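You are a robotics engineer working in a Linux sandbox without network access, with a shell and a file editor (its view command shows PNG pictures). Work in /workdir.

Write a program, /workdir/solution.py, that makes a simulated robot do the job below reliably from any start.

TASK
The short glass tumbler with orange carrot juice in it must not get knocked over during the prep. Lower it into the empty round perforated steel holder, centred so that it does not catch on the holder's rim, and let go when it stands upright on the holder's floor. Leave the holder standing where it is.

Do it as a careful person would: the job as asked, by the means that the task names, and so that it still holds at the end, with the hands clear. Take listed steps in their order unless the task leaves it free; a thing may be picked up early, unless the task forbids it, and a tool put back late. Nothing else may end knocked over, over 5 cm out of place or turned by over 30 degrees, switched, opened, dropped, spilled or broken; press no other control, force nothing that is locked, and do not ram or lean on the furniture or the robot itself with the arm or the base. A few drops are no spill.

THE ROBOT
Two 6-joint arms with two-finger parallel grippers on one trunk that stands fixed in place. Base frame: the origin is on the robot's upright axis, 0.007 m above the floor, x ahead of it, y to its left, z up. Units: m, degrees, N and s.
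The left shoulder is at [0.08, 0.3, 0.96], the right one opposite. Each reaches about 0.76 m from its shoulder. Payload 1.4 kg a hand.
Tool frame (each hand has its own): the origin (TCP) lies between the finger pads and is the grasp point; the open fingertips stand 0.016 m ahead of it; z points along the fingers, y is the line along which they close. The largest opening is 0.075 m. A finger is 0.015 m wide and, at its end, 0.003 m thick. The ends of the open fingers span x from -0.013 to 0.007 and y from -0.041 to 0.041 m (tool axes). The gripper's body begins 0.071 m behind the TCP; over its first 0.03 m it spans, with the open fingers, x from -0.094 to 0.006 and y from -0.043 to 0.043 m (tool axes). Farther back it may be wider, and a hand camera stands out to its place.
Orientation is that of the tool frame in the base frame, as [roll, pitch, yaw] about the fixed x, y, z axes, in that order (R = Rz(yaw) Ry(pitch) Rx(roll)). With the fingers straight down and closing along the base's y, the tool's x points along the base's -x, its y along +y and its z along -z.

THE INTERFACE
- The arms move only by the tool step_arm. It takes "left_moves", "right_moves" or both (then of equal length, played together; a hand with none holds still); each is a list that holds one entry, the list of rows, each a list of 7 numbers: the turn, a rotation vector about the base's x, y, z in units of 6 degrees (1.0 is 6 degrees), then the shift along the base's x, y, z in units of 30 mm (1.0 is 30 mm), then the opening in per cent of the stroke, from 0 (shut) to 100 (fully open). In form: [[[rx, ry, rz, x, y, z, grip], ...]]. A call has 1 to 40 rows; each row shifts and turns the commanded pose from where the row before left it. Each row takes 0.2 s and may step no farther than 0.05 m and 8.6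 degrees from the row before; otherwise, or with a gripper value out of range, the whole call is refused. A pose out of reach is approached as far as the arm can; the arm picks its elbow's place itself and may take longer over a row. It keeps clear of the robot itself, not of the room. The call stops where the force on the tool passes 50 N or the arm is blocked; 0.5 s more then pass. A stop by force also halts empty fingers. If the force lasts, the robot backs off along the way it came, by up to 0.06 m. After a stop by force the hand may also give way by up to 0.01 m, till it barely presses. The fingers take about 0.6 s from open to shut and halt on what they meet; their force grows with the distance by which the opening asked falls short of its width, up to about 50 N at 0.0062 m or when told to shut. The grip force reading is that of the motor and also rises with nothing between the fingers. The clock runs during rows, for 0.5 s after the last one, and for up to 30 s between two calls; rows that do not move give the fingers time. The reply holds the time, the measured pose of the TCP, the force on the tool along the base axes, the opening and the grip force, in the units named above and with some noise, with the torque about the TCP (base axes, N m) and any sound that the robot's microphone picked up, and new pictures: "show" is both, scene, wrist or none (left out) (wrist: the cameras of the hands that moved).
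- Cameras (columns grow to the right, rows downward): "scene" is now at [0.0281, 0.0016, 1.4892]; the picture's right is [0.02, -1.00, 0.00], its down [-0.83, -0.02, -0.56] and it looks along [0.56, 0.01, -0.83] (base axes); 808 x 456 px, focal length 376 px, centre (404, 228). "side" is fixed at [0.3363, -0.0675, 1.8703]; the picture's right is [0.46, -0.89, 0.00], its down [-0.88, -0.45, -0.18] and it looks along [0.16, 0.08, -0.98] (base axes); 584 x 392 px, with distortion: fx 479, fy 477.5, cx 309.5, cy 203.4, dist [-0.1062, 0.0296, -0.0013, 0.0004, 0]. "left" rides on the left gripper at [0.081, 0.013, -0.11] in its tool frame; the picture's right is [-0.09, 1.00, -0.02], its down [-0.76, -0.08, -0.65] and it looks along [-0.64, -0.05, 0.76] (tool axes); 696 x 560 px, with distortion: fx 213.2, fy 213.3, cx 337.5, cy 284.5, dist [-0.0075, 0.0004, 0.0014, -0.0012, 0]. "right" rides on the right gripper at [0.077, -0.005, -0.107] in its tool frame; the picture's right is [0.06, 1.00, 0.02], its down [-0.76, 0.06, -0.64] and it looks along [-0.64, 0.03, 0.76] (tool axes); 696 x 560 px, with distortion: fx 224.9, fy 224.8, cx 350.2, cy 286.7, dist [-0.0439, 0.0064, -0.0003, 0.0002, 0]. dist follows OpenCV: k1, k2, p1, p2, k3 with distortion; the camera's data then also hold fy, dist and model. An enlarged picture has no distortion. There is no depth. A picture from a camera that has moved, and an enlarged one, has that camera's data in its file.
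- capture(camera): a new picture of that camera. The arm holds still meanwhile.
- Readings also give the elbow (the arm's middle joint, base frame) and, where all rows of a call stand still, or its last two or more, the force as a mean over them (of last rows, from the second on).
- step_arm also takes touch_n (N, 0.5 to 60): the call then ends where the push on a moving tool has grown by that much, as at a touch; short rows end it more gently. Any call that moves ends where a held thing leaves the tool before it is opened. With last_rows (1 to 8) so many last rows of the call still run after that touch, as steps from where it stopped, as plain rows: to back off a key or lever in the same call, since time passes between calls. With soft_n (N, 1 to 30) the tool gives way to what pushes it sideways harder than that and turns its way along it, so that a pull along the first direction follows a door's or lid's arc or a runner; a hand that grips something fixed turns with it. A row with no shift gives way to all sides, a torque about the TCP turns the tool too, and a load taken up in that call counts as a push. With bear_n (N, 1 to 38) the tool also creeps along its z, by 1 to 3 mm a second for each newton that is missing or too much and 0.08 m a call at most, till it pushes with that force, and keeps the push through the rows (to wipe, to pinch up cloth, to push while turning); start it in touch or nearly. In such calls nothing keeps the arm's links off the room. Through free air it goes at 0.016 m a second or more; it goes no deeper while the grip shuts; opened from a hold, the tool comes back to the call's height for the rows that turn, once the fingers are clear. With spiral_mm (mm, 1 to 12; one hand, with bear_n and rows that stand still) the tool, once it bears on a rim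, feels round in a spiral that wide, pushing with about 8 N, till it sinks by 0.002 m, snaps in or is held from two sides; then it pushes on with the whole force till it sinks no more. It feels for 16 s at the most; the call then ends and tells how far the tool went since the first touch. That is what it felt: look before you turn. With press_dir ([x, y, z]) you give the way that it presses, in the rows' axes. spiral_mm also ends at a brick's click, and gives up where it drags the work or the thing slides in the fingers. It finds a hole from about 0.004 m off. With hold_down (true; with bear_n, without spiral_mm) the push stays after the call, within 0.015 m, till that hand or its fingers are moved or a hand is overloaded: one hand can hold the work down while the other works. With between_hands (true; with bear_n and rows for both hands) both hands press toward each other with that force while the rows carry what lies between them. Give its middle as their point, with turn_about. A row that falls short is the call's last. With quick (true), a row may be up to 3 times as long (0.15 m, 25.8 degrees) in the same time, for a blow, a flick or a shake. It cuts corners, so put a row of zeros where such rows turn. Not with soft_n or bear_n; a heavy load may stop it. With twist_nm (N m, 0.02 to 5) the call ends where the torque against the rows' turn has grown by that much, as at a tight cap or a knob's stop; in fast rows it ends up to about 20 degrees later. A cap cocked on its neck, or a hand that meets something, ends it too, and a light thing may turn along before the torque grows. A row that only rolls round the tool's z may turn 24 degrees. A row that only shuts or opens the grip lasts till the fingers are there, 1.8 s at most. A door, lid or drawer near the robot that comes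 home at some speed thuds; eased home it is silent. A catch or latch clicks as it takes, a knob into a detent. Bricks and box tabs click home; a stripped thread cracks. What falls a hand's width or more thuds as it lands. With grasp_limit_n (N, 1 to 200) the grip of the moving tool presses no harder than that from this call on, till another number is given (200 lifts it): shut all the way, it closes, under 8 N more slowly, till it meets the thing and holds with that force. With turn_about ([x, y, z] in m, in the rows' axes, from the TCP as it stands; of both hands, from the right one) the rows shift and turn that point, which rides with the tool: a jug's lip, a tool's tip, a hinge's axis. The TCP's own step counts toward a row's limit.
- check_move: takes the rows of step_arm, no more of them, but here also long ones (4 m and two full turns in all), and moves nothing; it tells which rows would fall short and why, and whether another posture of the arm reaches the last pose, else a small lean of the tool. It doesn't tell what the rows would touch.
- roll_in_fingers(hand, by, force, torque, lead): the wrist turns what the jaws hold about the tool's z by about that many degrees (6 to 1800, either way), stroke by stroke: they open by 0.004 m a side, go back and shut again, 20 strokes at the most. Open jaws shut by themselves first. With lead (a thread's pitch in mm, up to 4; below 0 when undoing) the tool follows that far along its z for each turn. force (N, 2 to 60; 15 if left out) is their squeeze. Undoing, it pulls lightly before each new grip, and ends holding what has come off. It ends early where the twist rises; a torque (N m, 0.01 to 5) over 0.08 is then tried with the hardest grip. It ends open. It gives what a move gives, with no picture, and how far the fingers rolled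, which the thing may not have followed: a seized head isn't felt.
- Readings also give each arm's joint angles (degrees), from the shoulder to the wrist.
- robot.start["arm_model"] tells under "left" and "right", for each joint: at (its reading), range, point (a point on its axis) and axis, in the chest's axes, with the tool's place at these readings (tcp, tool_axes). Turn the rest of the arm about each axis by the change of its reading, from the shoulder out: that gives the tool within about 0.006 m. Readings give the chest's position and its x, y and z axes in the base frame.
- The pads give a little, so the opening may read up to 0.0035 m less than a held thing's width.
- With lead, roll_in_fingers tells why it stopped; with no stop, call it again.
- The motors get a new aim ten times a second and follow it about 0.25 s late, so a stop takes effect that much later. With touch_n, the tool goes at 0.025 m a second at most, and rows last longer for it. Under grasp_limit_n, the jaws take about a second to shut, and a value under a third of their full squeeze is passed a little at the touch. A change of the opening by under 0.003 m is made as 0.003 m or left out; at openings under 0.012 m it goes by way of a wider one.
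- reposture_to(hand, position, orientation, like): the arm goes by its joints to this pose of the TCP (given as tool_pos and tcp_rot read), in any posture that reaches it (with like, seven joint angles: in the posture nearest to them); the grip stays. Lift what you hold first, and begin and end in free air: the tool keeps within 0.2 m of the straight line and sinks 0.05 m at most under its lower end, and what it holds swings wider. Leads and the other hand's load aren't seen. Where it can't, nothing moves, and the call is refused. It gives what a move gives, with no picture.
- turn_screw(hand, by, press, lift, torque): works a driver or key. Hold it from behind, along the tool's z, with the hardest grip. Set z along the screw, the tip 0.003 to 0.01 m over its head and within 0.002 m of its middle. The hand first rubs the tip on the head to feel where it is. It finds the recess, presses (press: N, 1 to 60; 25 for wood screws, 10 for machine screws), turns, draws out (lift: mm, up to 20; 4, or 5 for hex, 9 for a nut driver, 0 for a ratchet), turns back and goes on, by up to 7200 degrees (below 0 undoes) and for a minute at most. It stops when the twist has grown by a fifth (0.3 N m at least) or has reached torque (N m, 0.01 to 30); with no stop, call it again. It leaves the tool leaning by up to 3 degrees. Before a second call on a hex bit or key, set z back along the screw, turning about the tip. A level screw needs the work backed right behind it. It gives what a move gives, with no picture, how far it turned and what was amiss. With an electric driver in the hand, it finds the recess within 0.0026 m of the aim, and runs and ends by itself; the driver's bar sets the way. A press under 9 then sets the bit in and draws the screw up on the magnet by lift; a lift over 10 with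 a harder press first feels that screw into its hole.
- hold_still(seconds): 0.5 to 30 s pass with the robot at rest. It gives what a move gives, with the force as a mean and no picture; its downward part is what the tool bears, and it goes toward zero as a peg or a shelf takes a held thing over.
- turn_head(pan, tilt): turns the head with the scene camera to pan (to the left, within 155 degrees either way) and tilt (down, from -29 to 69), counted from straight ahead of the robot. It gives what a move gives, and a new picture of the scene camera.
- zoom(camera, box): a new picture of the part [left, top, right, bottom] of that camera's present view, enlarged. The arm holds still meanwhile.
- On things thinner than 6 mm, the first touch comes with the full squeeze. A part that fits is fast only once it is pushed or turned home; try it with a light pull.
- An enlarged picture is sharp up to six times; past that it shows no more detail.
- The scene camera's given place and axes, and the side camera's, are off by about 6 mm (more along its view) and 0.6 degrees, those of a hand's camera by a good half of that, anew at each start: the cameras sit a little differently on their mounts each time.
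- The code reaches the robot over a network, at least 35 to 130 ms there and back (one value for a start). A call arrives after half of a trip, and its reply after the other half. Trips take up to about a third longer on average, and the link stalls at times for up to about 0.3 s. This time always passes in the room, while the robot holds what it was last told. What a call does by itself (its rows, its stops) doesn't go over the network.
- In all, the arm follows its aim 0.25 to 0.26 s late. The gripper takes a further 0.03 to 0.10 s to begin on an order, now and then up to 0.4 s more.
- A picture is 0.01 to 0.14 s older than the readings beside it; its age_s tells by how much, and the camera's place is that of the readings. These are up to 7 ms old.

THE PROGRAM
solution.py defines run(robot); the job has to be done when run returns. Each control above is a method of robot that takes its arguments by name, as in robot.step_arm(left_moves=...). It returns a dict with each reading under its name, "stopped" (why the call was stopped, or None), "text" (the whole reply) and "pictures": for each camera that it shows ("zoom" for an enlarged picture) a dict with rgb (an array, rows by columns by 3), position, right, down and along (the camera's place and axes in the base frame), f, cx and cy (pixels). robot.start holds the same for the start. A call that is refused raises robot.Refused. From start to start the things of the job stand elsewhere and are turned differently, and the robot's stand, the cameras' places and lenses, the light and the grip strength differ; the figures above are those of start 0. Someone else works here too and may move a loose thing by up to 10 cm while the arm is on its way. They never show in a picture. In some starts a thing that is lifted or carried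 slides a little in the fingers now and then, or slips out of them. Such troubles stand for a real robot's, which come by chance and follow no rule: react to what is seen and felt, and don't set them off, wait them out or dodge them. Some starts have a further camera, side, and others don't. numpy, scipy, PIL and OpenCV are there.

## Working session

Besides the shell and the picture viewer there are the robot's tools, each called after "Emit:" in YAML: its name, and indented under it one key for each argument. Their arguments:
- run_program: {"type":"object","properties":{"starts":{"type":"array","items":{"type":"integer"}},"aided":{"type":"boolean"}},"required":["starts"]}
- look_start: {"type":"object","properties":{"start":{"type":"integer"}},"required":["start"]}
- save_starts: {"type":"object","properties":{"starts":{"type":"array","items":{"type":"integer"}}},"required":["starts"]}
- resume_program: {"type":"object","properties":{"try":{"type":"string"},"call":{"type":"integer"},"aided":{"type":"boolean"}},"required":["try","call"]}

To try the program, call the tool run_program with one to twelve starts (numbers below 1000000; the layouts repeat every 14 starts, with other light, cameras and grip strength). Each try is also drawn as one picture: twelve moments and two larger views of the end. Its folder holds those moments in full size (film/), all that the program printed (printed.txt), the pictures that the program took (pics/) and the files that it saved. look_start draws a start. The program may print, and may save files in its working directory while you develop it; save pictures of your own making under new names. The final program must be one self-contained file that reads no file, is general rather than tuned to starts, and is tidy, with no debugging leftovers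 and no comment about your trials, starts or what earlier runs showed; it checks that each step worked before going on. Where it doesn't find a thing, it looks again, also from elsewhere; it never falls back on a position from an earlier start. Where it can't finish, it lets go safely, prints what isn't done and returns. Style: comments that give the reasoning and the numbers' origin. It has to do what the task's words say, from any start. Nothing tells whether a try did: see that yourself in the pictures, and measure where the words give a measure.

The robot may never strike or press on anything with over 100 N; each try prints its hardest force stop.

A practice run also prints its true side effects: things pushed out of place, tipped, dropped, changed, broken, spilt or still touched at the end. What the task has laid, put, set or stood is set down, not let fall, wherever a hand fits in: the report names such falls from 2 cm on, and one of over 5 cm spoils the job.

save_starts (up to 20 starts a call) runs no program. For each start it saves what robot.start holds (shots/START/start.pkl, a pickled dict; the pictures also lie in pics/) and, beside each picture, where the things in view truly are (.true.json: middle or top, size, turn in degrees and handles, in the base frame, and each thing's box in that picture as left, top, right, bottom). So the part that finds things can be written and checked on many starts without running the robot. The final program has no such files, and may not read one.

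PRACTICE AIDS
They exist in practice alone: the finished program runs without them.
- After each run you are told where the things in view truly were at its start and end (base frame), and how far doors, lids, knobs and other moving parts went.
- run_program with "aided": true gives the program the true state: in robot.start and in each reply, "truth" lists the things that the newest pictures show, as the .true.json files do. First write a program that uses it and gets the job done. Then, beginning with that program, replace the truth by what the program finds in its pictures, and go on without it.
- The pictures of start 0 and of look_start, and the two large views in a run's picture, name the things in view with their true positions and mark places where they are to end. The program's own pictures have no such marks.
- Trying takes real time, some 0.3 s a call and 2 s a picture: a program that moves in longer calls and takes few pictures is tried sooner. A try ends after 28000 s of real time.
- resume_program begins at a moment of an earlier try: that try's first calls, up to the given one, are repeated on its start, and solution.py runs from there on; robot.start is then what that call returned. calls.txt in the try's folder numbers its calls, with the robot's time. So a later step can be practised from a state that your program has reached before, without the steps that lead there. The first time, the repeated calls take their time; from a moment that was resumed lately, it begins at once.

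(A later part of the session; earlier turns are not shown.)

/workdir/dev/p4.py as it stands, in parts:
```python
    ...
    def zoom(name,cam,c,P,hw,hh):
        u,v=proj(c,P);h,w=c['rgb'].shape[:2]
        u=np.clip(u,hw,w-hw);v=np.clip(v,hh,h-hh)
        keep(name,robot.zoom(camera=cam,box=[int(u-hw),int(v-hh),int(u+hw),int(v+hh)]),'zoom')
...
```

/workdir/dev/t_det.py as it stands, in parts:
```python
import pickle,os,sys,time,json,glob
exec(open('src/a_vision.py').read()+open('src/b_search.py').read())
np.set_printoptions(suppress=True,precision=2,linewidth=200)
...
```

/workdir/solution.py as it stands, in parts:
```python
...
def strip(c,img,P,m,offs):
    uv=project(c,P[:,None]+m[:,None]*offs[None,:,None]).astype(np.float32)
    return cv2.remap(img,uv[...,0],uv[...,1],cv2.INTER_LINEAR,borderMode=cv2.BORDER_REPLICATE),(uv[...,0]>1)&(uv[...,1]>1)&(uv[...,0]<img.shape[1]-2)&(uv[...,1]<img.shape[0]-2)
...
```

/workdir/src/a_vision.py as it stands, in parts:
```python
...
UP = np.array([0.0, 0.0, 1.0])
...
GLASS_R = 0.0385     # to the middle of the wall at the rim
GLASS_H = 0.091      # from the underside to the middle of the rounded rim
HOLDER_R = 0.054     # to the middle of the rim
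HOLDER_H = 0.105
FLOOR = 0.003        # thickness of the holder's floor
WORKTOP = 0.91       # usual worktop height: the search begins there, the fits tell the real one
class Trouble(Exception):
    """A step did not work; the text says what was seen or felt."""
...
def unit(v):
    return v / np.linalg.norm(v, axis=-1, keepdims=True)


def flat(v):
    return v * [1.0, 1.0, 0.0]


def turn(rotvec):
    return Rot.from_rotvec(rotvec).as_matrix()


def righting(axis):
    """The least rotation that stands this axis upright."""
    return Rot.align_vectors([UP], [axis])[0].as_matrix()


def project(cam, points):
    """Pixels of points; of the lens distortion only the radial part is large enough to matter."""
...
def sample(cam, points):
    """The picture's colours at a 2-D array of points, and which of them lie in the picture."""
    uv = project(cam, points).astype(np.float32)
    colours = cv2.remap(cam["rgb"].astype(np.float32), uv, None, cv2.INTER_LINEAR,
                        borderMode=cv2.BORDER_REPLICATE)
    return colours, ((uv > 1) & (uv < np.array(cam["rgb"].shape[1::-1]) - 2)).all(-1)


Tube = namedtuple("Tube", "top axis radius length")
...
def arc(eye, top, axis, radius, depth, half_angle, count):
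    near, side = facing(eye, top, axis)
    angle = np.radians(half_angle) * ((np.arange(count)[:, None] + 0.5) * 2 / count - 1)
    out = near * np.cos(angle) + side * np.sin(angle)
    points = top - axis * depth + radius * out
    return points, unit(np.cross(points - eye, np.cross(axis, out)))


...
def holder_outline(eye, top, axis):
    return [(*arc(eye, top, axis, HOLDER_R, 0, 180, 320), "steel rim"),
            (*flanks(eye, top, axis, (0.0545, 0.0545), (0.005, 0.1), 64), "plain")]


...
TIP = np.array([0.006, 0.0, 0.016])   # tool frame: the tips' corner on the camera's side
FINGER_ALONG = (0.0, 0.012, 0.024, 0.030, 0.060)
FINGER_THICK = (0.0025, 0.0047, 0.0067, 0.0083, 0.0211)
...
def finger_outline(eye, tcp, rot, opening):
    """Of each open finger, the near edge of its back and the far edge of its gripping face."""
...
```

```bash
cd /workdir && python - <<'E'
s=open('src/a_vision.py').read()
s=s.replace("HOLDER_R = 0.054     #","HOLDER_R = 0.0544    #").replace("(0.0545, 0.0545)","(0.055, 0.055)")
open('src/a_vision.py','w').write(s)
E
cat > src/c_arm.py <<'E'


def zoom_on(robot, name, view, tubes, margin):
    """An enlarged picture of these tubes, by the camera whose present data are in view."""
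    uv = np.vstack([project(view, arc(view["position"], t.top, t.axis, t.radius + margin, depth,
                                      180, 16)[0])
                    for t in tubes for depth in (-margin, t.length + margin)])
    size = np.array(view["rgb"].shape[1::-1])
    low = np.clip(uv.min(0), 0, size - 60)
    high = np.clip(uv.max(0), low + 60, size)
    return robot.zoom(camera=name, box=[int(v) for v in (*low, *high)])["pictures"]["zoom"]


def glass_tube(top, axis=UP):
    return Tube(top, axis, GLASS_R + 0.002, GLASS_H)


def holder_tube(top):
    return Tube(top + 0.002 * UP, UP, HOLDER_R + 0.001, HOLDER_H + 0.002)


# ---------------------------------------------------------------- the arms

# Friction leaves each joint, from the shoulder out, this far short of its command.
LAG = np.radians([0.3, 0.6, 0.6, 0.55, 0.35, 0.3])
# The full glass bends each joint by this much for each metre of lever.
GIVE = np.radians([0.0, 2.3, 2.5, 14.0, 14.0, 14.0])
FREE, CARRY, FINE = 0.18, 0.08, 0.03   # top speeds (m/s): empty, with the juice, near a rim


def hand_rot(tilt):
    """Fingers closing along y, leaning from straight down toward +x by tilt degrees."""
    return Rot.from_euler("y", 180 - tilt, degrees=True).as_matrix()


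class Arm:
    """One arm: its kinematics, a servo for its soft joints, and where its hand truly is.

    The true pose, in the scene camera's frame, is the reading plus `shift`, turned by `skew`.
    Both are kept by a Kalman filter (`doubt` is its covariance) that the cameras feed.
    """

    def __init__(self, robot, name):
        self.robot, self.name = robot, name
        self.outward = 1 if name == "left" else -1
        start = robot.start
        model, chest = start["arm_model"][name], np.array(start["chest position"])
        self.used = np.linalg.norm(model["axis"], axis=1) > 0.5
        self.zero = np.radians(model["at"])[self.used]
        self.axes = unit(np.array(model["axis"])[self.used])
        self.pivots = np.array(model["point"])[self.used] + chest
        self.tool = chest + model["tcp"], Rot.from_matrix(np.array(model["tool_axes"]).T).as_matrix()
        self.base = flat(self.pivots[0])
        pos, rot, _, pivots = self.forward(np.radians([0, 0, 90, 0, 90, 0]))
        self.wrist = rot.T @ (pivots[3] - pos)   # the first wrist joint, in the tool frame

        self.read(start)
        self.sent, self.grip = (self.pos, self.rot), 100.0
        self.lead, self.bias = np.zeros(6), np.zeros(6)
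        self.shift, self.skew = np.zeros(3), np.eye(3)
        self.doubt = np.zeros((5, 5))
        self.add_doubt(0.02, 4)
        self.held = None   # the glass's rim centre and axis in the tool frame
        self.loaded = False
        self.lens = self.to_tool(start["pictures"][name])
        self.mount = None  # how far the hand camera sits from its given place

    # -- kinematics

    def forward(self, q):
        rot, shift, axes, pivots = np.eye(3), np.zeros(3), [], []
        for axis, pivot, angle in zip(self.axes, self.pivots, q - self.zero):
            axes.append(rot @ axis)
            pivots.append(rot @ pivot + shift)
            rot = rot @ turn(axis * angle)
            shift = pivots[-1] - rot @ pivot
        return rot @ self.tool[0] + shift, rot @ self.tool[1], np.array(axes), np.array(pivots)

    def inverse(self, pos, rot, q):
        for _ in range(60):
            p, r, axes, pivots = self.forward(q)
            miss = np.r_[pos - p, Rot.from_matrix(rot @ r.T).as_rotvec()]
            if np.linalg.norm(miss) < 1e-5:
                return q
            step = np.linalg.lstsq(np.c_[np.cross(axes, p - pivots), axes].T, miss, rcond=None)[0]
            q = q + step * min(1, 0.15 / abs(step).max())
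        raise Trouble(f"the {self.name} arm does not reach")

    def reaches(self, pos, rot):
        """Whether a pose in the arm's own plane leaves elbow and wrist room for corrections."""
        wrist = pos - self.shift + self.skew.T @ rot @ self.wrist
        out = np.linalg.norm(flat(wrist) - self.base) - np.linalg.norm(flat(self.pivots[1]) - self.base)
        up = wrist[2] - self.pivots[1, 2]
        upper, fore = np.linalg.norm(np.diff(self.pivots[1:4], axis=0), axis=1)
        span = np.hypot(out, up)
        if span > upper + fore - 0.005:   # the elbow stays bent by 16 degrees
            return False
        slope = np.arctan2(up, out) - np.arccos((span ** 2 + fore ** 2 - upper ** 2) / (2 * span * fore))
        return np.degrees(slope - np.arcsin((self.skew.T @ rot)[2, 2])) < 96   # its stop is at 102

    def pose_for(self, anchor, place, upright):
        """The pose that brings a point of the tool to a place, and how far (degrees) it leans.

        upright is the wanted orientation for a place straight ahead.  It is swung into the arm's
        plane and, as the arm is short for this worktop, leant outward as far as reach demands.
        """
        way = flat(place) - self.base
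        heading = np.arctan2(way[1], way[0]) - np.arcsin((upright @ anchor)[1] / np.linalg.norm(way))
        for lean in np.arange(0, 75, 0.5):
            rot = Rot.from_euler("yz", [-np.radians(lean), heading]).as_matrix() @ upright
            if self.reaches(place - rot @ anchor, rot):
                break
        return place - rot @ anchor, rot, lean

    def least_tilt(self, place):
        return 15 + self.pose_for(TIP, place, hand_rot(15))[2]

    # -- moving

    def read(self, reply):
        self.pos = np.array(reply[self.name + "_tool_pos"])
        self.rot = Rot.from_euler("xyz", reply[self.name + "_tcp_rot"], degrees=True).as_matrix()
        self.q = self.inverse(self.pos, self.rot,
                              np.radians(reply[self.name + "_joint angles"])[self.used])
        self.opening = reply[self.name + "_grip_width"]

    def pose(self):
        return self.pos + self.shift, self.skew @ self.rot

    def point(self, anchor):
        pos, rot = self.pose()
        return pos + rot @ anchor

    def send(self, poses):
        rows, (pos, rot) = [], self.sent
        for p, r in poses:
            spin = np.degrees(Rot.from_matrix(r @ rot.T).as_rotvec())
            rows.append([*map(float, spin / 6), *map(float, (p - pos) / 0.03), self.grip])
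            pos, rot = p, r
        reply = self.robot.step_arm(**{self.name + "_moves": [rows]})
        self.sent = pos, rot
        self.read(reply)
        if reply["stopped"] or "out of reach" in reply["text"]:
            self.sent, self.lead = (self.pos, self.rot), np.zeros(6)
            raise Trouble(reply["stopped"] or f"the {self.name} arm fell short")

    def set_opening(self, width):
        self.grip = float(width / 0.075 * 100)
        self.send([self.sent] * 3)

    def against_load(self, q):
        """How far the joints' commands must lead to bear the glass."""
        if not self.loaded:
            return np.zeros(6)
        pos, rot, axes, pivots = self.forward(q)
        middle = pos + rot @ (self.held[0] - 0.06 * self.held[1])
        return GIVE * (axes * np.cross(middle - pivots, UP)).sum(1)

    def move(self, pos, rot, speed, touching=False):
        """Go to a true pose, easing in and out so that the juice does not slosh.

        The way is straight in the joints, so that friction acts on each in one known sense and
        can be added to its command.  What is still missed in free air goes into the next command.
        """
        begin, goal = self.q, self.inverse(pos - self.shift, self.skew.T @ rot, self.q)
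        sense = np.sign(goal - begin) * (abs(goal - begin) > 0.001)
        distance = np.linalg.norm(pos - self.pose()[0])
        length = max(distance, 0.3 * abs(goal - begin).max())
        count = int(np.clip(np.ceil(length * np.pi / 2 / (0.2 * speed)), 4, 40))
        poses = []
        for row in range(1, count + 1):
            q = begin + (goal - begin) * (1 - np.cos(np.pi * row / count)) / 2
            lead = self.bias + LAG * sense + self.against_load(q)
            poses.append(self.forward(q + self.lead + (lead - self.lead) * min(1, row / 3))[:2])
        self.lead = lead
        self.add_doubt(0.0005 + 0.1 * distance, 0.2 + 10 * distance)
        self.send(poses)
        if not touching:
            self.bias = np.clip(self.bias + (goal - self.q) * abs(sense), -0.05, 0.05)

    def bring(self, anchor, place, upright, speed, within=0.02):
        """Bring a point of the tool to a place, by stretches short enough to be straight."""
        origin = self.point(anchor)
        stretches = int(np.ceil(np.linalg.norm(place - origin) / (0.07 if self.held else 0.2)))
        for k in range(1, stretches):
            self.move(*self.pose_for(anchor, origin + (place - origin) * k / stretches, upright)[:2], speed)
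        for _ in range(3):
            self.move(*self.pose_for(anchor, place, upright)[:2], speed)
            miss = np.linalg.norm(self.point(anchor) - place)
            if miss < within:
                return
        if miss > within + 0.006:
            raise Trouble(f"the {self.name} hand is held up {miss * 1000:.0f} mm short")

    def draw_in(self, heading):
        """Draw the hand in, clear of the worktop, and swing it to a heading (rad) there."""
        pos, rot = self.pose()
        if pos[2] < WORKTOP + 0.07:   # it hangs before the worktop's edge: straight up first
            self.move(np.array([pos[0] - 0.02, pos[1], WORKTOP + 0.1]), rot, FREE)
        way = pos - self.base
        for angle in (np.arctan2(way[1], way[0]), heading):
            place = self.base + [0.28 * np.cos(angle), 0.28 * np.sin(angle), WORKTOP + 0.22]
            pos, rot, _ = self.pose_for(TIP, place, hand_rot(40))
            if np.linalg.norm(pos - self.pose()[0]) > 0.03:
                self.move(pos, rot, FREE)

    def park(self):
        self.draw_in(self.outward * np.radians(30))

    # -- seeing

    def to_tool(self, cam):
        moved = {key: self.rot.T @ cam[key] for key in ("right", "down", "along")}
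        return {**cam, **moved, "position": self.rot.T @ (cam["position"] - self.pos)}

    def from_tool(self, cam):
        moved = {key: self.pose()[1] @ cam[key] for key in ("right", "down", "along")}
        return {**cam, **moved, "position": self.point(cam["position"] + self.mount)}

    def calibrate(self):
        """The camera's given place is up to 0.01 m off: set it by the fingers that it shows."""
        cam = self.lens
        for heading in (0.0, -0.5, None):
            found = fit(cam, lambda eye, tcp, _: finger_outline(eye, tcp, np.eye(3), self.opening),
                        np.zeros(3), UP, 0.016, tilt=0)
            if found.score > 0.38:
                self.mount = -found.top
                return
            if heading is not None:   # try before another background
                self.draw_in(self.outward * heading)
                cam = self.to_tool(self.robot.capture(camera=self.name)["pictures"][self.name])
        self.mount = np.zeros(3)

    def look(self, tubes, margin):
        cam = zoom_on(self.robot, self.name, self.from_tool(self.lens), tubes, margin)
        return self.from_tool(self.to_tool(cam))

    def body(self):
        """The gripper's body, as something that hides things from the scene camera."""
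        return Tube(self.point(np.array([-0.044, 0, -0.05])), self.pose()[1][:, 2], 0.055, 0.2)

    def glass(self):
        return glass_tube(self.point(self.held[0]), self.pose()[1] @ self.held[1])

    def add_doubt(self, metres, degrees):
        self.doubt += np.diag([metres ** 2] * 3 + [np.radians(degrees) ** 2] * 2)

    def correct(self, found, believed, actual):
        """Kalman update: something that moves with the hand is not as believed but as actual.

        Only shifts across the edges that were seen count, so a far or partial view corrects only
        what it can tell.  An outline's edges err together, like ten independent ones of 0.5 mm.
        """
        spin = np.cross(believed.axis, actual.axis)
        gaps = actual.top - believed.top + np.cross(spin, found.points - found.top)
        rows = np.c_[found.normals, np.cross(found.points - self.pose()[0], found.normals)[:, :2]]
        weight = 10 * found.seen / len(rows) / 0.0005 ** 2
        self.doubt = np.linalg.inv(np.linalg.inv(self.doubt) + weight * rows.T @ rows)
        change = weight * self.doubt @ rows.T @ (gaps * found.normals).sum(1)
        self.shift, self.skew = self.shift + change[:3], turn([*change[3:], 0]) @ self.skew
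E
cat > src/d_job.py <<'E'


# ---------------------------------------------------------------- the job

GOOD = 0.38        # a true outline scores 0.45 to 0.65, one laid on bare worktop about 0.3
SUNK = HOLDER_H - FLOOR - GLASS_H   # the glass's rim ends this far under the holder's
OVER = 0.025       # the glass's underside passes this far over the holder's rim
APPROACH = 0.03    # opening with which the fingers go down over the wall


def pinch_anchor(side, tilt):
    """Where the glass's rim centre is to lie in the tool frame; side 1 is its left wall.

    The pinch is as deep as leaves only the fingers' slim last 0.034 m inside the holder, but no
    shallower than 0.01 m.  The tips lie 0.004 m past the wall's side point, to centre the pads.
    """
    depth = np.clip(0.034 * np.cos(np.radians(tilt)) - SUNK, 0.010, 0.018)
    return TIP + hand_rot(tilt).T @ [-0.004, -side * GLASS_R, depth]


class Job:
    def __init__(self, robot):
        self.robot = robot
        self.arms = [Arm(robot, name) for name in ("left", "right")]
        self.view = None     # the scene camera's last whole picture
        self.holder = None   # rim centres, as last seen
        self.glass = None

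    # -- finding the things

    def scene(self, tubes, margin):
        return zoom_on(self.robot, "scene", self.view, tubes, margin)

    def views(self):
        """Whole pictures from one place after another, each with the means to look closer."""
        for pan, tilt in ((0, 48), (20, 56), (-20, 56), (0, 48)):
            self.view = self.robot.turn_head(pan=pan, tilt=tilt)["pictures"]["scene"]
            yield self.view, self.scene
        for arm in self.arms:
            if not any(other.held for other in self.arms):
                arm.draw_in(-arm.outward * np.radians(30))
                cam = self.robot.capture(camera=arm.name)["pictures"][arm.name]
                yield arm.from_tool(arm.to_tool(cam)), arm.look

    def find(self, name, guesses, tube, outline, genuine, screens=()):
        for view, closer in self.views():
            for guess in guesses(view):
                cam = closer([tube(guess)], 0.02)
                found = fit(cam, outline, guess, UP, 0.03, 0.03, screens)
                if found.score > GOOD and genuine(cam, found):
                    return found.top
        raise Trouble(f"the {name} is nowhere to be seen")

    def find_holder(self):
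        self.holder = self.find("holder", holder_guesses, holder_tube, holder_outline, is_perforated)

    def survey(self):
        for arm in self.arms:
            arm.park()
        self.find_holder()
        self.glass = self.find("glass", glass_guesses, glass_tube, glass_outline, has_juice,
                               [holder_tube(self.holder)])
        for arm in self.arms:
            arm.park()

    def glass_in_holder(self):
        cam = self.scene([holder_tube(self.holder)], 0.01)
        holder = fit(cam, holder_outline, self.holder, UP, 0.016, 0.02)
        glass = fit(cam, glass_outline, holder.top - SUNK * UP, UP, 0.012, 0.02, [holder_tube(holder.top)])
        return min(holder.score, glass.score) > GOOD

    # -- planning

    def grasp_tilt(self, arm, glass, goal):
        """The hand's tilt for taking the glass to a goal.  The less, the more room the outer
        finger has in the holder, but the glass must be upright at both ends of its way, and up
        to 38 degrees are worth keeping it upright over the holder's rim as well."""
        ends = max(arm.least_tilt(place - 0.012 * UP) for place in (glass, goal))
        return max(30, ends + 3, min(arm.least_tilt(goal + 0.11 * UP), 38))

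    def free_side(self, arm):
        """Pinch the wall away from the head's line of sight, unless the holder is too near it."""
        def room(side):
            ahead = unit(flat(self.glass) - arm.base)
            wall = self.glass + side * GLASS_R * np.cross(UP, ahead)
            finger, camera = wall + side * 0.03 * np.cross(UP, ahead) - 0.015 * ahead, wall - 0.13 * ahead
            return min(np.linalg.norm(flat(part - self.holder)) - HOLDER_R - half
                       for part, half in ((finger, 0), (camera, 0.01)))
        return max((arm.outward, -arm.outward), key=lambda side: min(room(side), 0.015))

    def free_spots(self):
        """Places (of the rim) where the glass could stand on bare worktop, well in from its edge."""
        level = self.holder[2] - HOLDER_H
        colours, inside = sample(self.view, MAP + level * UP)
        log = np.log(cv2.GaussianBlur(colours, None, 0.006 / CELL) + 12)
        apart = np.linalg.norm(flat(MAP - self.holder), axis=-1)
        log -= np.median(log[np.linalg.norm(flat(MAP - (self.holder + self.glass) / 2), axis=-1) < 0.14], 0)
        bare = inside & (abs(log.mean(-1)) < 0.5) & (np.ptp(log, axis=-1) < 0.2)
        # The worktop's front face looks like 0.02 m more of it.
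        bare &= np.roll(bare, int(0.02 / CELL), axis=0)
        free = (ndi.distance_transform_edt(bare) * CELL > 0.06) & (apart > 0.13)
        return MAP[::4, ::4][free[::4, ::4]] + (level + GLASS_H) * UP

    def plan(self):
        """Which arm takes the glass next, and to which spot (None: into the holder).

        Where no arm reaches both things with a tilt that fits into the holder, the glass is
        first stood on a spot from which one does.
        """
        goal = self.holder - SUNK * UP
        direct = [self.grasp_tilt(arm, self.glass, goal) for arm in self.arms]
        spots = self.free_spots() if min(direct) > 50 else []
        if len(spots):
            fetch, insert = [], []
            for arm in self.arms:
                radii = np.linspace(0.3, 0.75, 16)
                tilts = [arm.least_tilt(arm.base + [r, 0, spots[0, 2] - 0.012]) + 3 for r in radii]
                there = np.interp(np.linalg.norm(flat(spots) - arm.base, axis=1), radii, tilts)
                fetch.append(np.maximum(there, self.grasp_tilt(arm, self.glass, self.glass)))
                insert.append(np.maximum(there, self.grasp_tilt(arm, goal, goal)))
            cost = (np.maximum(np.min(insert, 0), 40) + 0.5 * np.maximum(np.min(fetch, 0) - 45, 0)
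                    + 10 * np.linalg.norm(spots - self.glass, axis=1))
            best = cost.argmin()
            if cost[best] < min(direct) - 3:
                return self.arms[np.argmin(fetch, 0)[best]], spots[best]
        if min(direct) > 68:
            raise Trouble("no arm reaches both the glass and the holder")
        return self.arms[np.argmin(direct)], None

    # -- taking the glass

    def sight_glass(self, arm, window):
        """Correct the hand's pose by the standing glass, which also tells which way is up."""
        known = glass_tube(self.glass)
        found = fit(arm.look([known], window + 0.005), glass_outline, self.glass, UP, window,
                    screens=[holder_tube(self.holder)])
        if found.score < GOOD:
            raise Trouble("the glass is no longer where it was seen")
        pos, rot = arm.pose()
        arm.correct(found, found, known)
        self.glass = arm.point(rot.T @ (found.top - pos))

    def sight_held(self, arm, cam, screens=()):
        """Measure how the glass lies in the fingers: it turns as they shut and may slide later."""
        believed = arm.glass()
        found = fit(cam, glass_outline, believed.top, believed.axis, 0.012, 0.15, screens)
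        if found.score > GOOD and found.seen > 0.7:
            pos, rot = arm.pose()
            arm.held = rot.T @ (found.top - pos), rot.T @ found.axis

    def take(self, arm, goal):
        side = self.free_side(arm)
        ahead = unit(flat(self.glass) - arm.base)
        arm.grip = APPROACH / 0.075 * 100
        arm.draw_in(np.arctan2(ahead[1], ahead[0]))
        # The first look is from far enough for the 0.03 m by which head and hand may disagree.
        arm.bring(pinch_anchor(side, 30), self.glass - 0.09 * ahead + 0.09 * UP, hand_rot(30), FREE)
        arm.add_doubt(0.01, 1)
        self.sight_glass(arm, 0.04)
        tilt = self.grasp_tilt(arm, self.glass, goal)
        anchor, upright = pinch_anchor(side, tilt), hand_rot(tilt)
        for height, speed, window in ((0.045, CARRY, 0.016), (0.025, FINE, 0.008)):
            arm.bring(anchor, self.glass + height * UP, upright, speed, 0.004)
            self.sight_glass(arm, window)
        for _ in range(3):
            arm.bring(anchor, self.glass, upright, FINE, 0.001)
            self.sight_glass(arm, 0.006)
            if np.linalg.norm(arm.point(anchor) - self.glass) < 0.0015:
                break
        arm.set_opening(0)
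        if not 0.0015 < arm.opening < 0.01:   # flat pads on the curved wall read 0.003 to 0.005
            arm.set_opening(APPROACH)
            raise Trouble("the fingers did not shut on the wall")
        arm.held = anchor, upright.T @ UP
        arm.loaded, self.empty_bias = True, arm.bias
        arm.add_doubt(0.003, 2)
        self.carry(arm, self.glass + (0.025 - GLASS_H) * UP, FINE)
        self.sight_held(arm, arm.look([arm.glass()], 0.015))
        if (arm.held[0] - TIP) @ arm.held[1] < 0.006:
            raise Trouble("the glass hangs by too little of its wall")

    # -- putting it down

    def upright(self, arm):
        """The hand's orientation, facing straight ahead, in which the held glass is upright."""
        return righting(hand_rot(40) @ arm.held[1]) @ hand_rot(40)

    def carry(self, arm, place, speed, within=0.004, above_foot=0.0):
        """Bring the middle of the glass's underside, or a point above it, to a place."""
        top, axis = arm.held
        arm.bring(top - (GLASS_H - above_foot) * axis, place, self.upright(arm), speed, within)
        if arm.opening < 0.001:
            raise Trouble("the glass has left the fingers")

    def carry_over(self, arm, place):
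        """Straight up, then across: low if the way leads past the holder, else over its rim."""
        foot = arm.point(arm.held[0] - GLASS_H * arm.held[1])
        way = foot + np.linspace(0, 1, 20)[:, None] * (place - foot)
        past = np.linalg.norm(flat(way - self.holder), axis=1).min() > 0.125
        height = (self.holder[2] + OVER - past * (HOLDER_H - 0.015)) * UP
        self.carry(arm, flat(foot) + height, CARRY)
        self.carry(arm, flat(place) + height, CARRY)

    def sight_both(self, arm, window):
        """Correct the holder's place and the hand's pose by both cameras; each tells best what
        lies across its view.  False if the holder is not where it was."""
        cam = self.scene([arm.glass(), holder_tube(self.holder)], 0.015)
        holder = fit(cam, holder_outline, self.holder, UP, window, 0.01, [arm.glass(), arm.body()])
        if holder.score < GOOD:
            return False
        # It has stayed on the worktop: take its direction from the picture, and keep its height.
        ray = holder.top - cam["position"]
        self.holder = holder.top + ray * (self.holder[2] - holder.top[2]) / ray[2]
        known = holder_tube(self.holder)

        near = arm.look([arm.glass(), known._replace(length=0.06)], 0.01)
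        self.sight_held(arm, near, [known])
        believed = arm.glass()
        glass = fit(cam, glass_outline, believed.top, believed.axis, window, 0.05, [known, arm.body()])
        holder = fit(near, holder_outline, self.holder, UP, window, 0.05, [believed])
        before = arm.pose()
        if glass.score > GOOD:
            arm.correct(glass, believed, glass)
        if holder.score > GOOD:
            spin = arm.pose()[1] @ before[1].T
            seen = glass_tube(arm.pose()[0] + spin @ (holder.top - before[0]), spin @ holder.axis)
            arm.correct(holder, seen, glass_tube(self.holder))
        return True

    def finger_room(self, arm):
        """How far off the holder's middle the glass must stand for the outer finger to open.

        The finger's widest point inside is the corner of its back at the level of the holder's rim.
        """
        top, axis = arm.held
        along = ((top - TIP) @ axis + SUNK) / -axis[2]
        thick = arm.opening / 2 + np.interp(along, FINGER_ALONG, FINGER_THICK)
        corner = flat(arm.point(TIP + [0, -np.sign(top[1]) * thick, -along]) - arm.point(top))
        reach = np.linalg.norm(corner) + 0.002
        # Leave it 0.003 m to the inside of the wall (0.052 m), or share what room there is.
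        return -unit(corner) * np.clip(reach + 0.003 - 0.052, 0, (reach - 0.04) / 2)

    def lower_into_holder(self, arm):
        self.carry_over(arm, self.holder)
        for _ in range(6):
            if not self.sight_both(arm, 0.02):
                self.find_holder()
                self.carry_over(arm, self.holder)
                continue
            glass = arm.glass()
            if np.linalg.norm(flat(glass.top - GLASS_H * glass.axis - self.holder)) < 0.004:
                break
            self.carry(arm, self.holder + 0.015 * UP, FINE, 0.0015)
        else:
            raise Trouble("the glass does not come to the holder's middle")
        # It goes in centred, and makes room for the finger only as that comes down to the rim.
        for inside in (-0.006, 0.025, 0.05, 0.072, 0.088, HOLDER_H - FLOOR - 0.004):
            place = self.holder + self.finger_room(arm) * np.clip((inside - 0.025) / 0.05, 0, 1)
            self.carry(arm, place, FINE, 0.0015, above_foot=inside)
            if not self.sight_both(arm, 0.008):
                raise Trouble("the holder is no longer where it was seen")
        self.stand(arm, self.holder + self.finger_room(arm) - SUNK * UP)
        self.let_go(arm, 0.013)

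    def stand_on_worktop(self, arm, spot):
        self.carry_over(arm, spot)
        self.carry(arm, spot + (0.015 - GLASS_H) * UP, CARRY)
        self.sight_held(arm, arm.look([arm.glass()], 0.015))
        believed = arm.glass()
        found = fit(self.scene([believed], 0.02), glass_outline, believed.top, believed.axis, 0.016,
                    0.05, [holder_tube(self.holder), arm.body()])
        if found.score > GOOD:
            arm.correct(found, believed, found)
        self.carry(arm, spot + (0.006 - GLASS_H) * UP, FINE)
        self.stand(arm, spot)
        self.let_go(arm, 0.02)

    def stand(self, arm, place):
        """Hand the glass's weight over to what is under it, until the hand sinks no further."""
        arm.loaded, arm.bias = False, self.empty_bias
        pos, rot, _ = arm.pose_for(arm.held[0], place, self.upright(arm))
        arm.move(pos, rot, FINE, touching=True)
        for _ in range(6):
            height = arm.pose()[0][2]
            arm.move(flat(pos) + (height - 0.004) * UP, rot, FINE, touching=True)
            if arm.pose()[0][2] > height - 0.0015:
                return
        raise Trouble("the glass finds nothing to stand on")

    def let_go(self, arm, width):
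        """Ease off, open with most of the travel on the inside of the glass, and go straight up."""
        pos, rot = arm.pose()
        inward = np.sign(arm.held[0][1]) * rot[:, 1]
        upright = self.upright(arm)
        arm.move(pos, rot, FINE, touching=True)
        arm.grip = width / 0.075 * 100
        arm.move(pos + 0.002 * inward, rot, FINE, touching=True)
        if arm.opening < width - 0.004:
            raise Trouble("the fingers did not open")
        arm.held = None
        tip = arm.point(TIP)
        for height in (0.025, 0.07):
            arm.bring(TIP, tip + height * UP, upright, FINE)

    # -- the whole

    def back_off(self, arm):
        """After a trouble: stand the glass on the worktop if it is still held, and get clear."""
        if arm.held and arm.opening > 0.001:
            self.stand_on_worktop(arm, self.glass)
        arm.held, arm.loaded = None, False
        tip = arm.point(TIP)
        if tip[2] < WORKTOP + 0.15:
            tilt = np.degrees(np.arccos(-arm.pose()[1][2, 2]))
            arm.bring(TIP, flat(tip) + (WORKTOP + 0.16) * UP, hand_rot(tilt), CARRY)

    def do(self):
        for arm in self.arms:
            arm.calibrate()
        for _ in range(8):
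            self.survey()
            arm, spot = self.plan()
            try:
                if spot is not None:
                    self.take(arm, spot)
                    self.stand_on_worktop(arm, spot)
                    continue
                self.take(arm, self.holder - SUNK * UP)
                self.lower_into_holder(arm)
            except Trouble as trouble:
                print("Starting over:", trouble)
                self.back_off(arm)
                continue
            arm.park()
            if self.glass_in_holder():
                return
        raise Trouble("too many attempts failed")


def run(robot):
    try:
        Job(robot).do()
        print("Done: the glass stands in the holder.")
    except (Trouble, robot.Refused) as trouble:
        print("Not done: the glass is not in the holder, because", trouble)
E
cat > dev/log.py <<'E'


# ================= development logging (not part of the final program)
import pickle,sys
np.set_printoptions(suppress=True,precision=1,linewidth=220)
_L=open('log.txt','w');_T={};_N=[0];_MV=[]
def _p(*a): print(*a,file=_L,flush=True)
def _tr():
    g,h=_T.get('tumbler'),_T.get('steel cutlery holder')
    if not g or not h: return ''
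    return ' | T g-h %s tilt %s g %s h %s'%((np.array(g['centre'])-h['centre'])*1e3,g['tilt'],g['centre'],h['centre'][:2])
class _Rob:
    def __init__(s,r): s._r=r;s.start=r.start;s.Refused=r.Refused
    def __getattr__(s,n):
        def f(**k):
            r=getattr(s._r,n)(**k);_T.update({t['name']:t for t in r.get('truth',[])});_T['r']={k:v for k,v in r.items() if k not in('pictures','truth')};return r
        return f
_fit=fit
def fit(cam,outline,top,axis,window,tilt=0.08,screens=()):
    f=_fit(cam,outline,top,axis,window,tilt,screens);_N[0]+=1;nm=outline.__name__[:6].strip('_<');tag='f%03d_%s_%s'%(_N[0],sys._getframe(1).f_code.co_name,nm)
    im=cam['rgb'][:,:,::-1].copy()
    for u,v in project(cam,f.points): cv2.circle(im,(int(u*16),int(v*16)),20,(255,0,255),-1,cv2.LINE_AA,4)
    cv2.imwrite(tag+'.jpg',im)
    pickle.dump(dict(cam={**cam,'rgb':cv2.imencode('.png',cam['rgb'])[1]},top=top,axis=axis,window=window,tilt=tilt,screens=[tuple(s) for s in screens],fit=tuple(f),truth={k:_T.get(k) for k in('tumbler','steel cutlery holder')}),open(tag+'.pkl','wb'))
    _p(' ',tag,'S' if cam['position'][2]>1.35 else 'W','sc %.2f seen %.2f'%(f.score,f.seen),'d',(f.top-top)*1e3,'da',np.degrees(f.axis-axis)[:2]);return f
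_move=Arm.move
def _mv(s,pos,rot,speed,touching=False):
    q0=s.q;b0=s.bias;goal=s.inverse(pos-s.shift,s.skew.T@rot,s.q)
    try: _move(s,pos,rot,speed,touching)
    finally:
        _MV.append(dict(arm=s.name,q0=q0,goal=goal,q=s.q,lead=s.lead,loaded=s.loaded,touch=touching,tau=s.against_load(s.q)/np.maximum(GIVE,1e-9),held=s.held));pickle.dump(_MV,open('moves.pkl','wb'))
        _p('mv',s.name[0],'LT'[touching] if s.loaded or touching else '-',np.round(pos*1e3).astype(int),'tilt %.0f'%np.degrees(np.arccos(-rot[2,2])),'miss',(s.pose()[0]-pos)*1e3,'w %.1f'%(s.opening*1e3))
Arm.move=_mv
def _wrap(n):
    o=getattr(Job,n)
    def f(s,*a,**k):
        r=o(s,*a,**k);x=''
        if a and isinstance(a[0],Arm):
            m=a[0];x='shift %s skew %s'%(m.shift*1e3,np.degrees(Rot.from_matrix(m.skew).as_rotvec())[:2])
            if m.held:
                g=m.glass();x+=' depth %.1f lat %.1f est g-h %s tilt %.1f'%((m.held[0]-TIP)@m.held[1]*1e3,m.held[0][1]*1e3,(g.top-0.045*g.axis-s.holder+0.052*UP)*1e3,np.degrees(np.arccos(g.axis[2])))
        if n=='plan': x='%s %s glass %s holder %s'%(r[0].name,r[1] if r[1] is None else r[1]*1e3,s.glass*1e3,s.holder*1e3)
        _p('##',n,x,r if isinstance(r,(bool,np.bool_)) else '',_tr());return r
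    setattr(Job,n,f)
for _n in('plan','sight_glass','take','sight_both','stand','let_go','glass_in_holder','back_off'): _wrap(_n)
_run=run
def run(robot): _run(_Rob(robot));print(_tr())
E
cat > build.sh <<'E'
cd /workdir; cat src/[a-d]_*.py > solution.py; [ "$1" = final ] || cat dev/log.py $1 >> solution.py; python -m py_compile solution.py
E
sh build.sh
```

```text
(no output)
```

Emit:
run_program:
  starts: [3]
  aided: true

```text
start 3: the program ran to its end; ended at 0 s after 1 calls; force stops 0; side effects: none; picture: runs/008_start3/film.png
truly, at the start (base frame, m): tumbler middle [0.448, -0.003, 0.965], turned 153.0 degrees; cutlery holder top [0.513, 0.154, 0.922], turned -116.0 degrees; cooking spray can middle [0.5, 0.357, 1.018], turned -117.0 degrees; grey spray cap middle [0.5, 0.357, 1.106], turned -117.0 degrees; steel cutlery holder middle [0.513, 0.154, 0.972], turned -116.0 degrees; marker pen middle [0.348, -0.694, 0.928], turned -66.0 degrees; tongs middle [0.691, 0.389, 0.934], turned -75.0 degrees; spinach leaf middle [0.635, -0.293, 1.001], turned -119.0 degrees; kale sprig middle [0.641, -0.316, 0.985], turned -84.0 degrees
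truly, at the end (base frame, m): tumbler middle [0.448, -0.003, 0.965], turned 153.0 degrees; cutlery holder top [0.513, 0.154, 0.922], turned -116.0 degrees; cooking spray can middle [0.5, 0.357, 1.018], turned -117.0 degrees; grey spray cap middle [0.5, 0.357, 1.106], turned -117.0 degrees; steel cutlery holder middle [0.513, 0.154, 0.972], turned -116.0 degrees; marker pen middle [0.348, -0.694, 0.928], turned -66.0 degrees; tongs middle [0.691, 0.389, 0.934], turned -75.0 degrees; spinach leaf middle [0.635, -0.293, 1.001], turned -119.0 degrees; kale sprig middle [0.641, -0.316, 0.985], turned -84.0 degrees
Not done: the glass is not in the holder, because row 3 steps farther than a row can; nothing moved
```

```bash
cd /workdir && python - <<'E'
s=open('src/c_arm.py').read()
s=s.replace("""        length = max(distance, 0.3 * abs(goal - begin).max())
""","""        angle = max(Rot.from_matrix(rot @ self.pose()[1].T).magnitude(), abs(goal - begin).max() / 2)
        length = max(distance, 0.4 * angle)   # which keeps a row under its 0.05 m and 8.6 degrees
""")
open('src/c_arm.py','w').write(s)
E
sh build.sh
```

```text
(no output)
```

Emit:
run_program:
  starts: [3]
  aided: true

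```text
start 3: the program ran to its end; ended at 491 s after 322 calls; force stops 0; side effects: none; picture: runs/009_start3/film.png
truly, at the start (base frame, m): tumbler middle [0.448, -0.003, 0.965], turned 153.0 degrees; cutlery holder top [0.513, 0.154, 0.922], turned -116.0 degrees; cooking spray can middle [0.5, 0.357, 1.018], turned -117.0 degrees; grey spray cap middle [0.5, 0.357, 1.106], turned -117.0 degrees; steel cutlery holder middle [0.513, 0.154, 0.972], turned -116.0 degrees; marker pen middle [0.348, -0.694, 0.928], turned -66.0 degrees; tongs middle [0.691, 0.389, 0.934], turned -75.0 degrees; spinach leaf middle [0.635, -0.293, 1.001], turned -119.0 degrees; kale sprig middle [0.641, -0.316, 0.985], turned -84.0 degrees
truly, at the end (base frame, m): tumbler middle [0.508, 0.154, 0.969], turned 158.0 degrees; cutlery holder top [0.512, 0.156, 0.922], turned -118.0 degrees; grey spray cap middle [0.5, 0.357, 1.106], turned -117.0 degrees; cooking spray can middle [0.5, 0.357, 1.018], turned -117.0 degrees; marker pen middle [0.348, -0.694, 0.928], turned -66.0 degrees; spinach leaf middle [0.635, -0.293, 1.001], turned -119.0 degrees; kale sprig middle [0.641, -0.316, 0.985], turned -84.0 degrees; steel cutlery holder middle [0.512, 0.156, 0.972], turned -118.0 degrees; kale sprig middle [0.678, -0.314, 1.011], turned 167.0 degrees; spinach leaf middle [0.655, -0.241, 0.998], turned -133.0 degrees; carrot chunk middle [0.663, -0.245, 0.985], turned -116.0 degrees; spinach leaf middle [0.675, -0.526, 0.922], turned 83.0 degrees; kale sprig middle [0.672, -0.286, 0.963], turned 59.0 degrees
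Starting over: the left hand is held up 10 mm short
Starting over: the left hand is held up 11 mm short
Starting over: the left hand is held up 12 mm short
Starting over: stopped in row 8 (left hand): the held thing left the tool; the commanded pose is now the measured one
Done: the glass stands in the holder.
 | T g-h [-4. -2. -3.] tilt 0 g [0.508, 0.154, 0.969] h [0.512, 0.156]
```

```bash
cd /workdir && head -75 runs/009_start3/log.txt | cut -c1-230
```

```text
  f001_calibrate_lambd W sc 0.48 seen 1.00 d [1.2 1.4 4. ] da [0. 0.]
  f002_calibrate_lambd W sc 0.48 seen 1.00 d [-0.3 -2.6  1.7] da [0. 0.]
mv l - [ 334  301 1146] tilt 40 miss [ 0.8 -0.4  3.2] w 75.0
mv l - [ 297  437 1146] tilt 40 miss [-3.1  1.3 -2.4] w 75.0
mv r - [ 263 -484 1146] tilt 40 miss [-1.9 -2.2  3.7] w 75.0
mv r - [ 297 -437 1146] tilt 40 miss [ 3.6  2.2 -7.1] w 75.0
  f003_find_holder S sc 0.62 seen 1.00 d [-15.4  -8.8  16. ] da [-0.2  0.1]
  f004_find_glass S sc 0.59 seen 1.00 d [-11.4   0.1  16.5] da [-0.  -1.2]
## plan left None glass [ 444.6   -5.9 1017.5] holder [ 509.6  150.2 1031. ]   | T g-h [ -65. -157.   -7.] tilt 0 g [0.448, -0.003, 0.965] h [0.513, 0.154]
mv l - [ 275  129 1146] tilt 40 miss [-2.9 -3.8 -2.6] w 29.4
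mv l - [ 396   82 1106] tilt 30 miss [3.6 4.4 0.8] w 29.4
  f005_sight_glass_glass W sc 0.53 seen 1.00 d [ 2.8 10.9 -7.1] da [ 1.8 -0.6]
## sight_glass shift [-5.9 -9.9  4.8] skew [-0.6 -1.8]   | T g-h [ -65. -157.   -7.] tilt 0 g [0.448, -0.003, 0.965] h [0.513, 0.154]
mv l - [ 465   27 1063] tilt 38 miss [ 0.1 -2.3  4.3] w 29.4
mv l - [ 465   27 1063] tilt 38 miss [-3.7  0.9 -6.6] w 29.4
mv l - [ 465   27 1063] tilt 38 miss [ 2.7 -3.5  5.3] w 29.4
  f006_sight_glass_glass W sc 0.51 seen 1.00 d [-0.1 -2.8 -0.9] da [0.3 0.5]
## sight_glass shift [-6.  -7.5  6.1] skew [-0.2 -2.1]   | T g-h [ -65. -157.   -7.] tilt 0 g [0.448, -0.003, 0.965] h [0.513, 0.154]
mv l - [ 465   27 1043] tilt 38 miss [-1.5 -1.  -2.5] w 29.4
  f007_sight_glass_glass W sc 0.50 seen 1.00 d [-0.8 -1.8 -1. ] da [-0.  -0.1]
## sight_glass shift [-5.2 -5.8  7. ] skew [-0.2 -2.1]   | T g-h [ -65. -157.   -7.] tilt 0 g [0.448, -0.003, 0.965] h [0.513, 0.154]
mv l - [ 465   27 1018] tilt 38 miss [-1.6 -0.7  0.5] w 29.4
mv l - [ 465   27 1018] tilt 38 miss [1.5 0.3 1. ] w 29.4
mv l - [ 465   27 1018] tilt 38 miss [-4.   1.  -4.1] w 29.4
  f008_sight_glass_glass W sc 0.46 seen 1.00 d [-0.8  0.  -0.6] da [ 0.2 -0.3]
## sight_glass shift [-4.3 -5.9  7.5] skew [-0.4 -2.2]   | T g-h [ -65. -157.   -7.] tilt 0 g [0.448, -0.003, 0.965] h [0.513, 0.154]
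mv l - [ 465   27 1018] tilt 38 miss [ 6.6 -1.2  7. ] w 29.4
mv l - [ 465   27 1018] tilt 38 miss [-5.2  0.9 -5.2] w 29.4
mv l - [ 465   27 1018] tilt 38 miss [ 4.  -0.1  2. ] w 29.4
  f009_sight_glass_glass W sc 0.47 seen 1.00 d [2.  2.1 0.2] da [-0.1  0.3]
## sight_glass shift [-6.3 -7.8  7.4] skew [-0.3 -2.1]   | T g-h [ -65. -157.   -7.] tilt 0 g [0.448, -0.003, 0.965] h [0.513, 0.154]
mv l - [ 465   27 1018] tilt 38 miss [-2.1  1.6 -2.8] w 29.4
mv l - [ 465   27 1018] tilt 38 miss [ 2.4 -2.2  8. ] w 29.4
mv l - [ 465   27 1018] tilt 38 miss [-2.3  0.9 -5.3] w 29.4
  f010_sight_glass_glass W sc 0.45 seen 1.00 d [-1.1 -0.3 -0.2] da [ 0.1 -0.2]
## sight_glass shift [-5.2 -7.6  7.6] skew [-0.4 -2.2]   | T g-h [ -65. -157.   -7.] tilt 0 g [0.448, -0.003, 0.965] h [0.513, 0.154]
mv l L [ 465   27 1043] tilt 38 miss [ -8.   6. -18.] w 5.1
mv l L [ 465   27 1043] tilt 38 miss [ 1.4  0.8 -3.4] w 5.1
  f011_sight_held_glass W sc 0.40 seen 1.00 d [0.6 2.2 4.1] da [-3.7 -1.8]
## take shift [-5.2 -7.6  7.6] skew [-0.4 -2.2] depth 22.3 lat -36.3 est g-h [ -60.3 -151.6   19.5] tilt 3.8   | T g-h [ -61. -152.   16.] tilt 4 g [0.452, 0.002, 0.988] h [0.513, 0.154]
mv l L [ 471   31 1089] tilt 36 miss [-2.1  2.   1.1] w 5.1
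mv l L [ 462   36 1140] tilt 43 miss [-1.1 -1.7  3.1] w 5.1
mv l L [ 462   36 1140] tilt 43 miss [-0.7  3.  -3.2] w 5.1
mv l L [ 462   36 1140] tilt 43 miss [-0.7 -2.8 -3.8] w 5.1
mv l L [ 479   84 1138] tilt 42 miss [ 0.7  4.6 -2.3] w 5.1
mv l L [ 495  136 1140] tilt 41 miss [-3.5 -1.6 -2. ] w 4.5
mv l L [ 511  187 1141] tilt 41 miss [-1.5  2.8 -0.7] w 4.5
mv l L [ 511  187 1141] tilt 41 miss [-4.3 -2.5 -0.9] w 4.5
mv l L [ 511  187 1141] tilt 41 miss [-3.5  2.2  3.3] w 4.5
  f012_sight_both_holder S sc 0.56 seen 0.79 d [-0.4 -0.1  0.3] da [-0.3  0.3]
  f013_sight_held_glass W sc 0.42 seen 1.00 d [-8.2  1.8 -0.4] da [-0.1  0.5]
  f014_sight_both_glass S sc 0.56 seen 1.00 d [ 6.  -2.7 -6.5] da [4.2 0.3]
  f015_sight_both_holder W sc 0.57 seen 0.71 d [ 2.7 -4.8  3.5] da [-1.6  2.2]
## sight_both shift [  2.3 -10.9   1. ] skew [2.9 1.6] depth 22.3 lat -36.5 est g-h [-10.6   3.4 118.4] tilt 1.6 True  | T g-h [ -6.   5. 122.] tilt 6 g [0.507, 0.159, 1.094] h [0.513, 0.154]
mv l L [ 524  184 1131] tilt 37 miss [-4.5  0.8 -0.7] w 4.5
mv l L [ 524  184 1131] tilt 37 miss [-1.2  0.5 -8.7] w 3.7
mv l L [ 524  184 1131] tilt 37 miss [-4.2  0.1 -7.8] w 3.5
mv l L [ 516  185 1141] tilt 38 miss [-10.8   1.1   8.1] w 3.5
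mv l L [ 516  185 1141] tilt 38 miss [-2.3  0.9 -3.4] w 3.5
mv l L [ 516  185 1141] tilt 38 miss [-3.3 -0.2 -0.3] w 3.5
mv l L [ 498  130 1141] tilt 37 miss [-5.8 -1.2 -5.8] w 3.5
mv l L [ 483   77 1141] tilt 38 miss [ 1.8  0.7 -4.8] w 3.5
mv l L [ 467   23 1141] tilt 40 miss [-4.5  2.4 -2.2] w 3.5
mv l L [ 467   23 1141] tilt 40 miss [-3.4  2.6 -1.5] w 3.5
mv l L [ 467   23 1141] tilt 40 miss [-2.1  0.1 -3.1] w 3.5
mv l L [ 470   20 1082] tilt 36 miss [-1.1  4.2 -4. ] w 3.5
mv l L [ 471   20 1027] tilt 36 miss [-0.4 -0.3  0.2] w 3.5
  f016_sight_held_glass W sc 0.45 seen 1.00 d [ 7.5 -6.2 -7.1] da [-4.3  1.6]
  f017_stand_on_worktop_glass S sc 0.60 seen 0.89 d [-6.9  5.2  3.4] da [-3.7  0.9]
mv l L [ 464   26 1024] tilt 31 miss [-0.5  4.9  4.5] w 3.5
mv l L [ 464   26 1024] tilt 31 miss [-0.2 -1.2  0. ] w 3.5
mv l T [ 464   26 1018] tilt 31 miss [ 0.9  2.8 -0.8] w 3.5
mv l T [ 464   26 1013] tilt 31 miss [-1.   1.1  4. ] w 3.5
## stand shift [-3.9 -5.8  5. ] skew [ 2.  -1.8] depth 16.2 lat -37.1 est g-h [ -65.7 -154.5   -7.6] tilt 0.7   | T g-h [ -65. -157.   -6.] tilt 1 g [0.448, -0.003, 0.966] h [0.513, 0.154]
mv l T [ 463   27 1017] tilt 31 miss [ 0.6  1.1 -0.1] w 3.5
```

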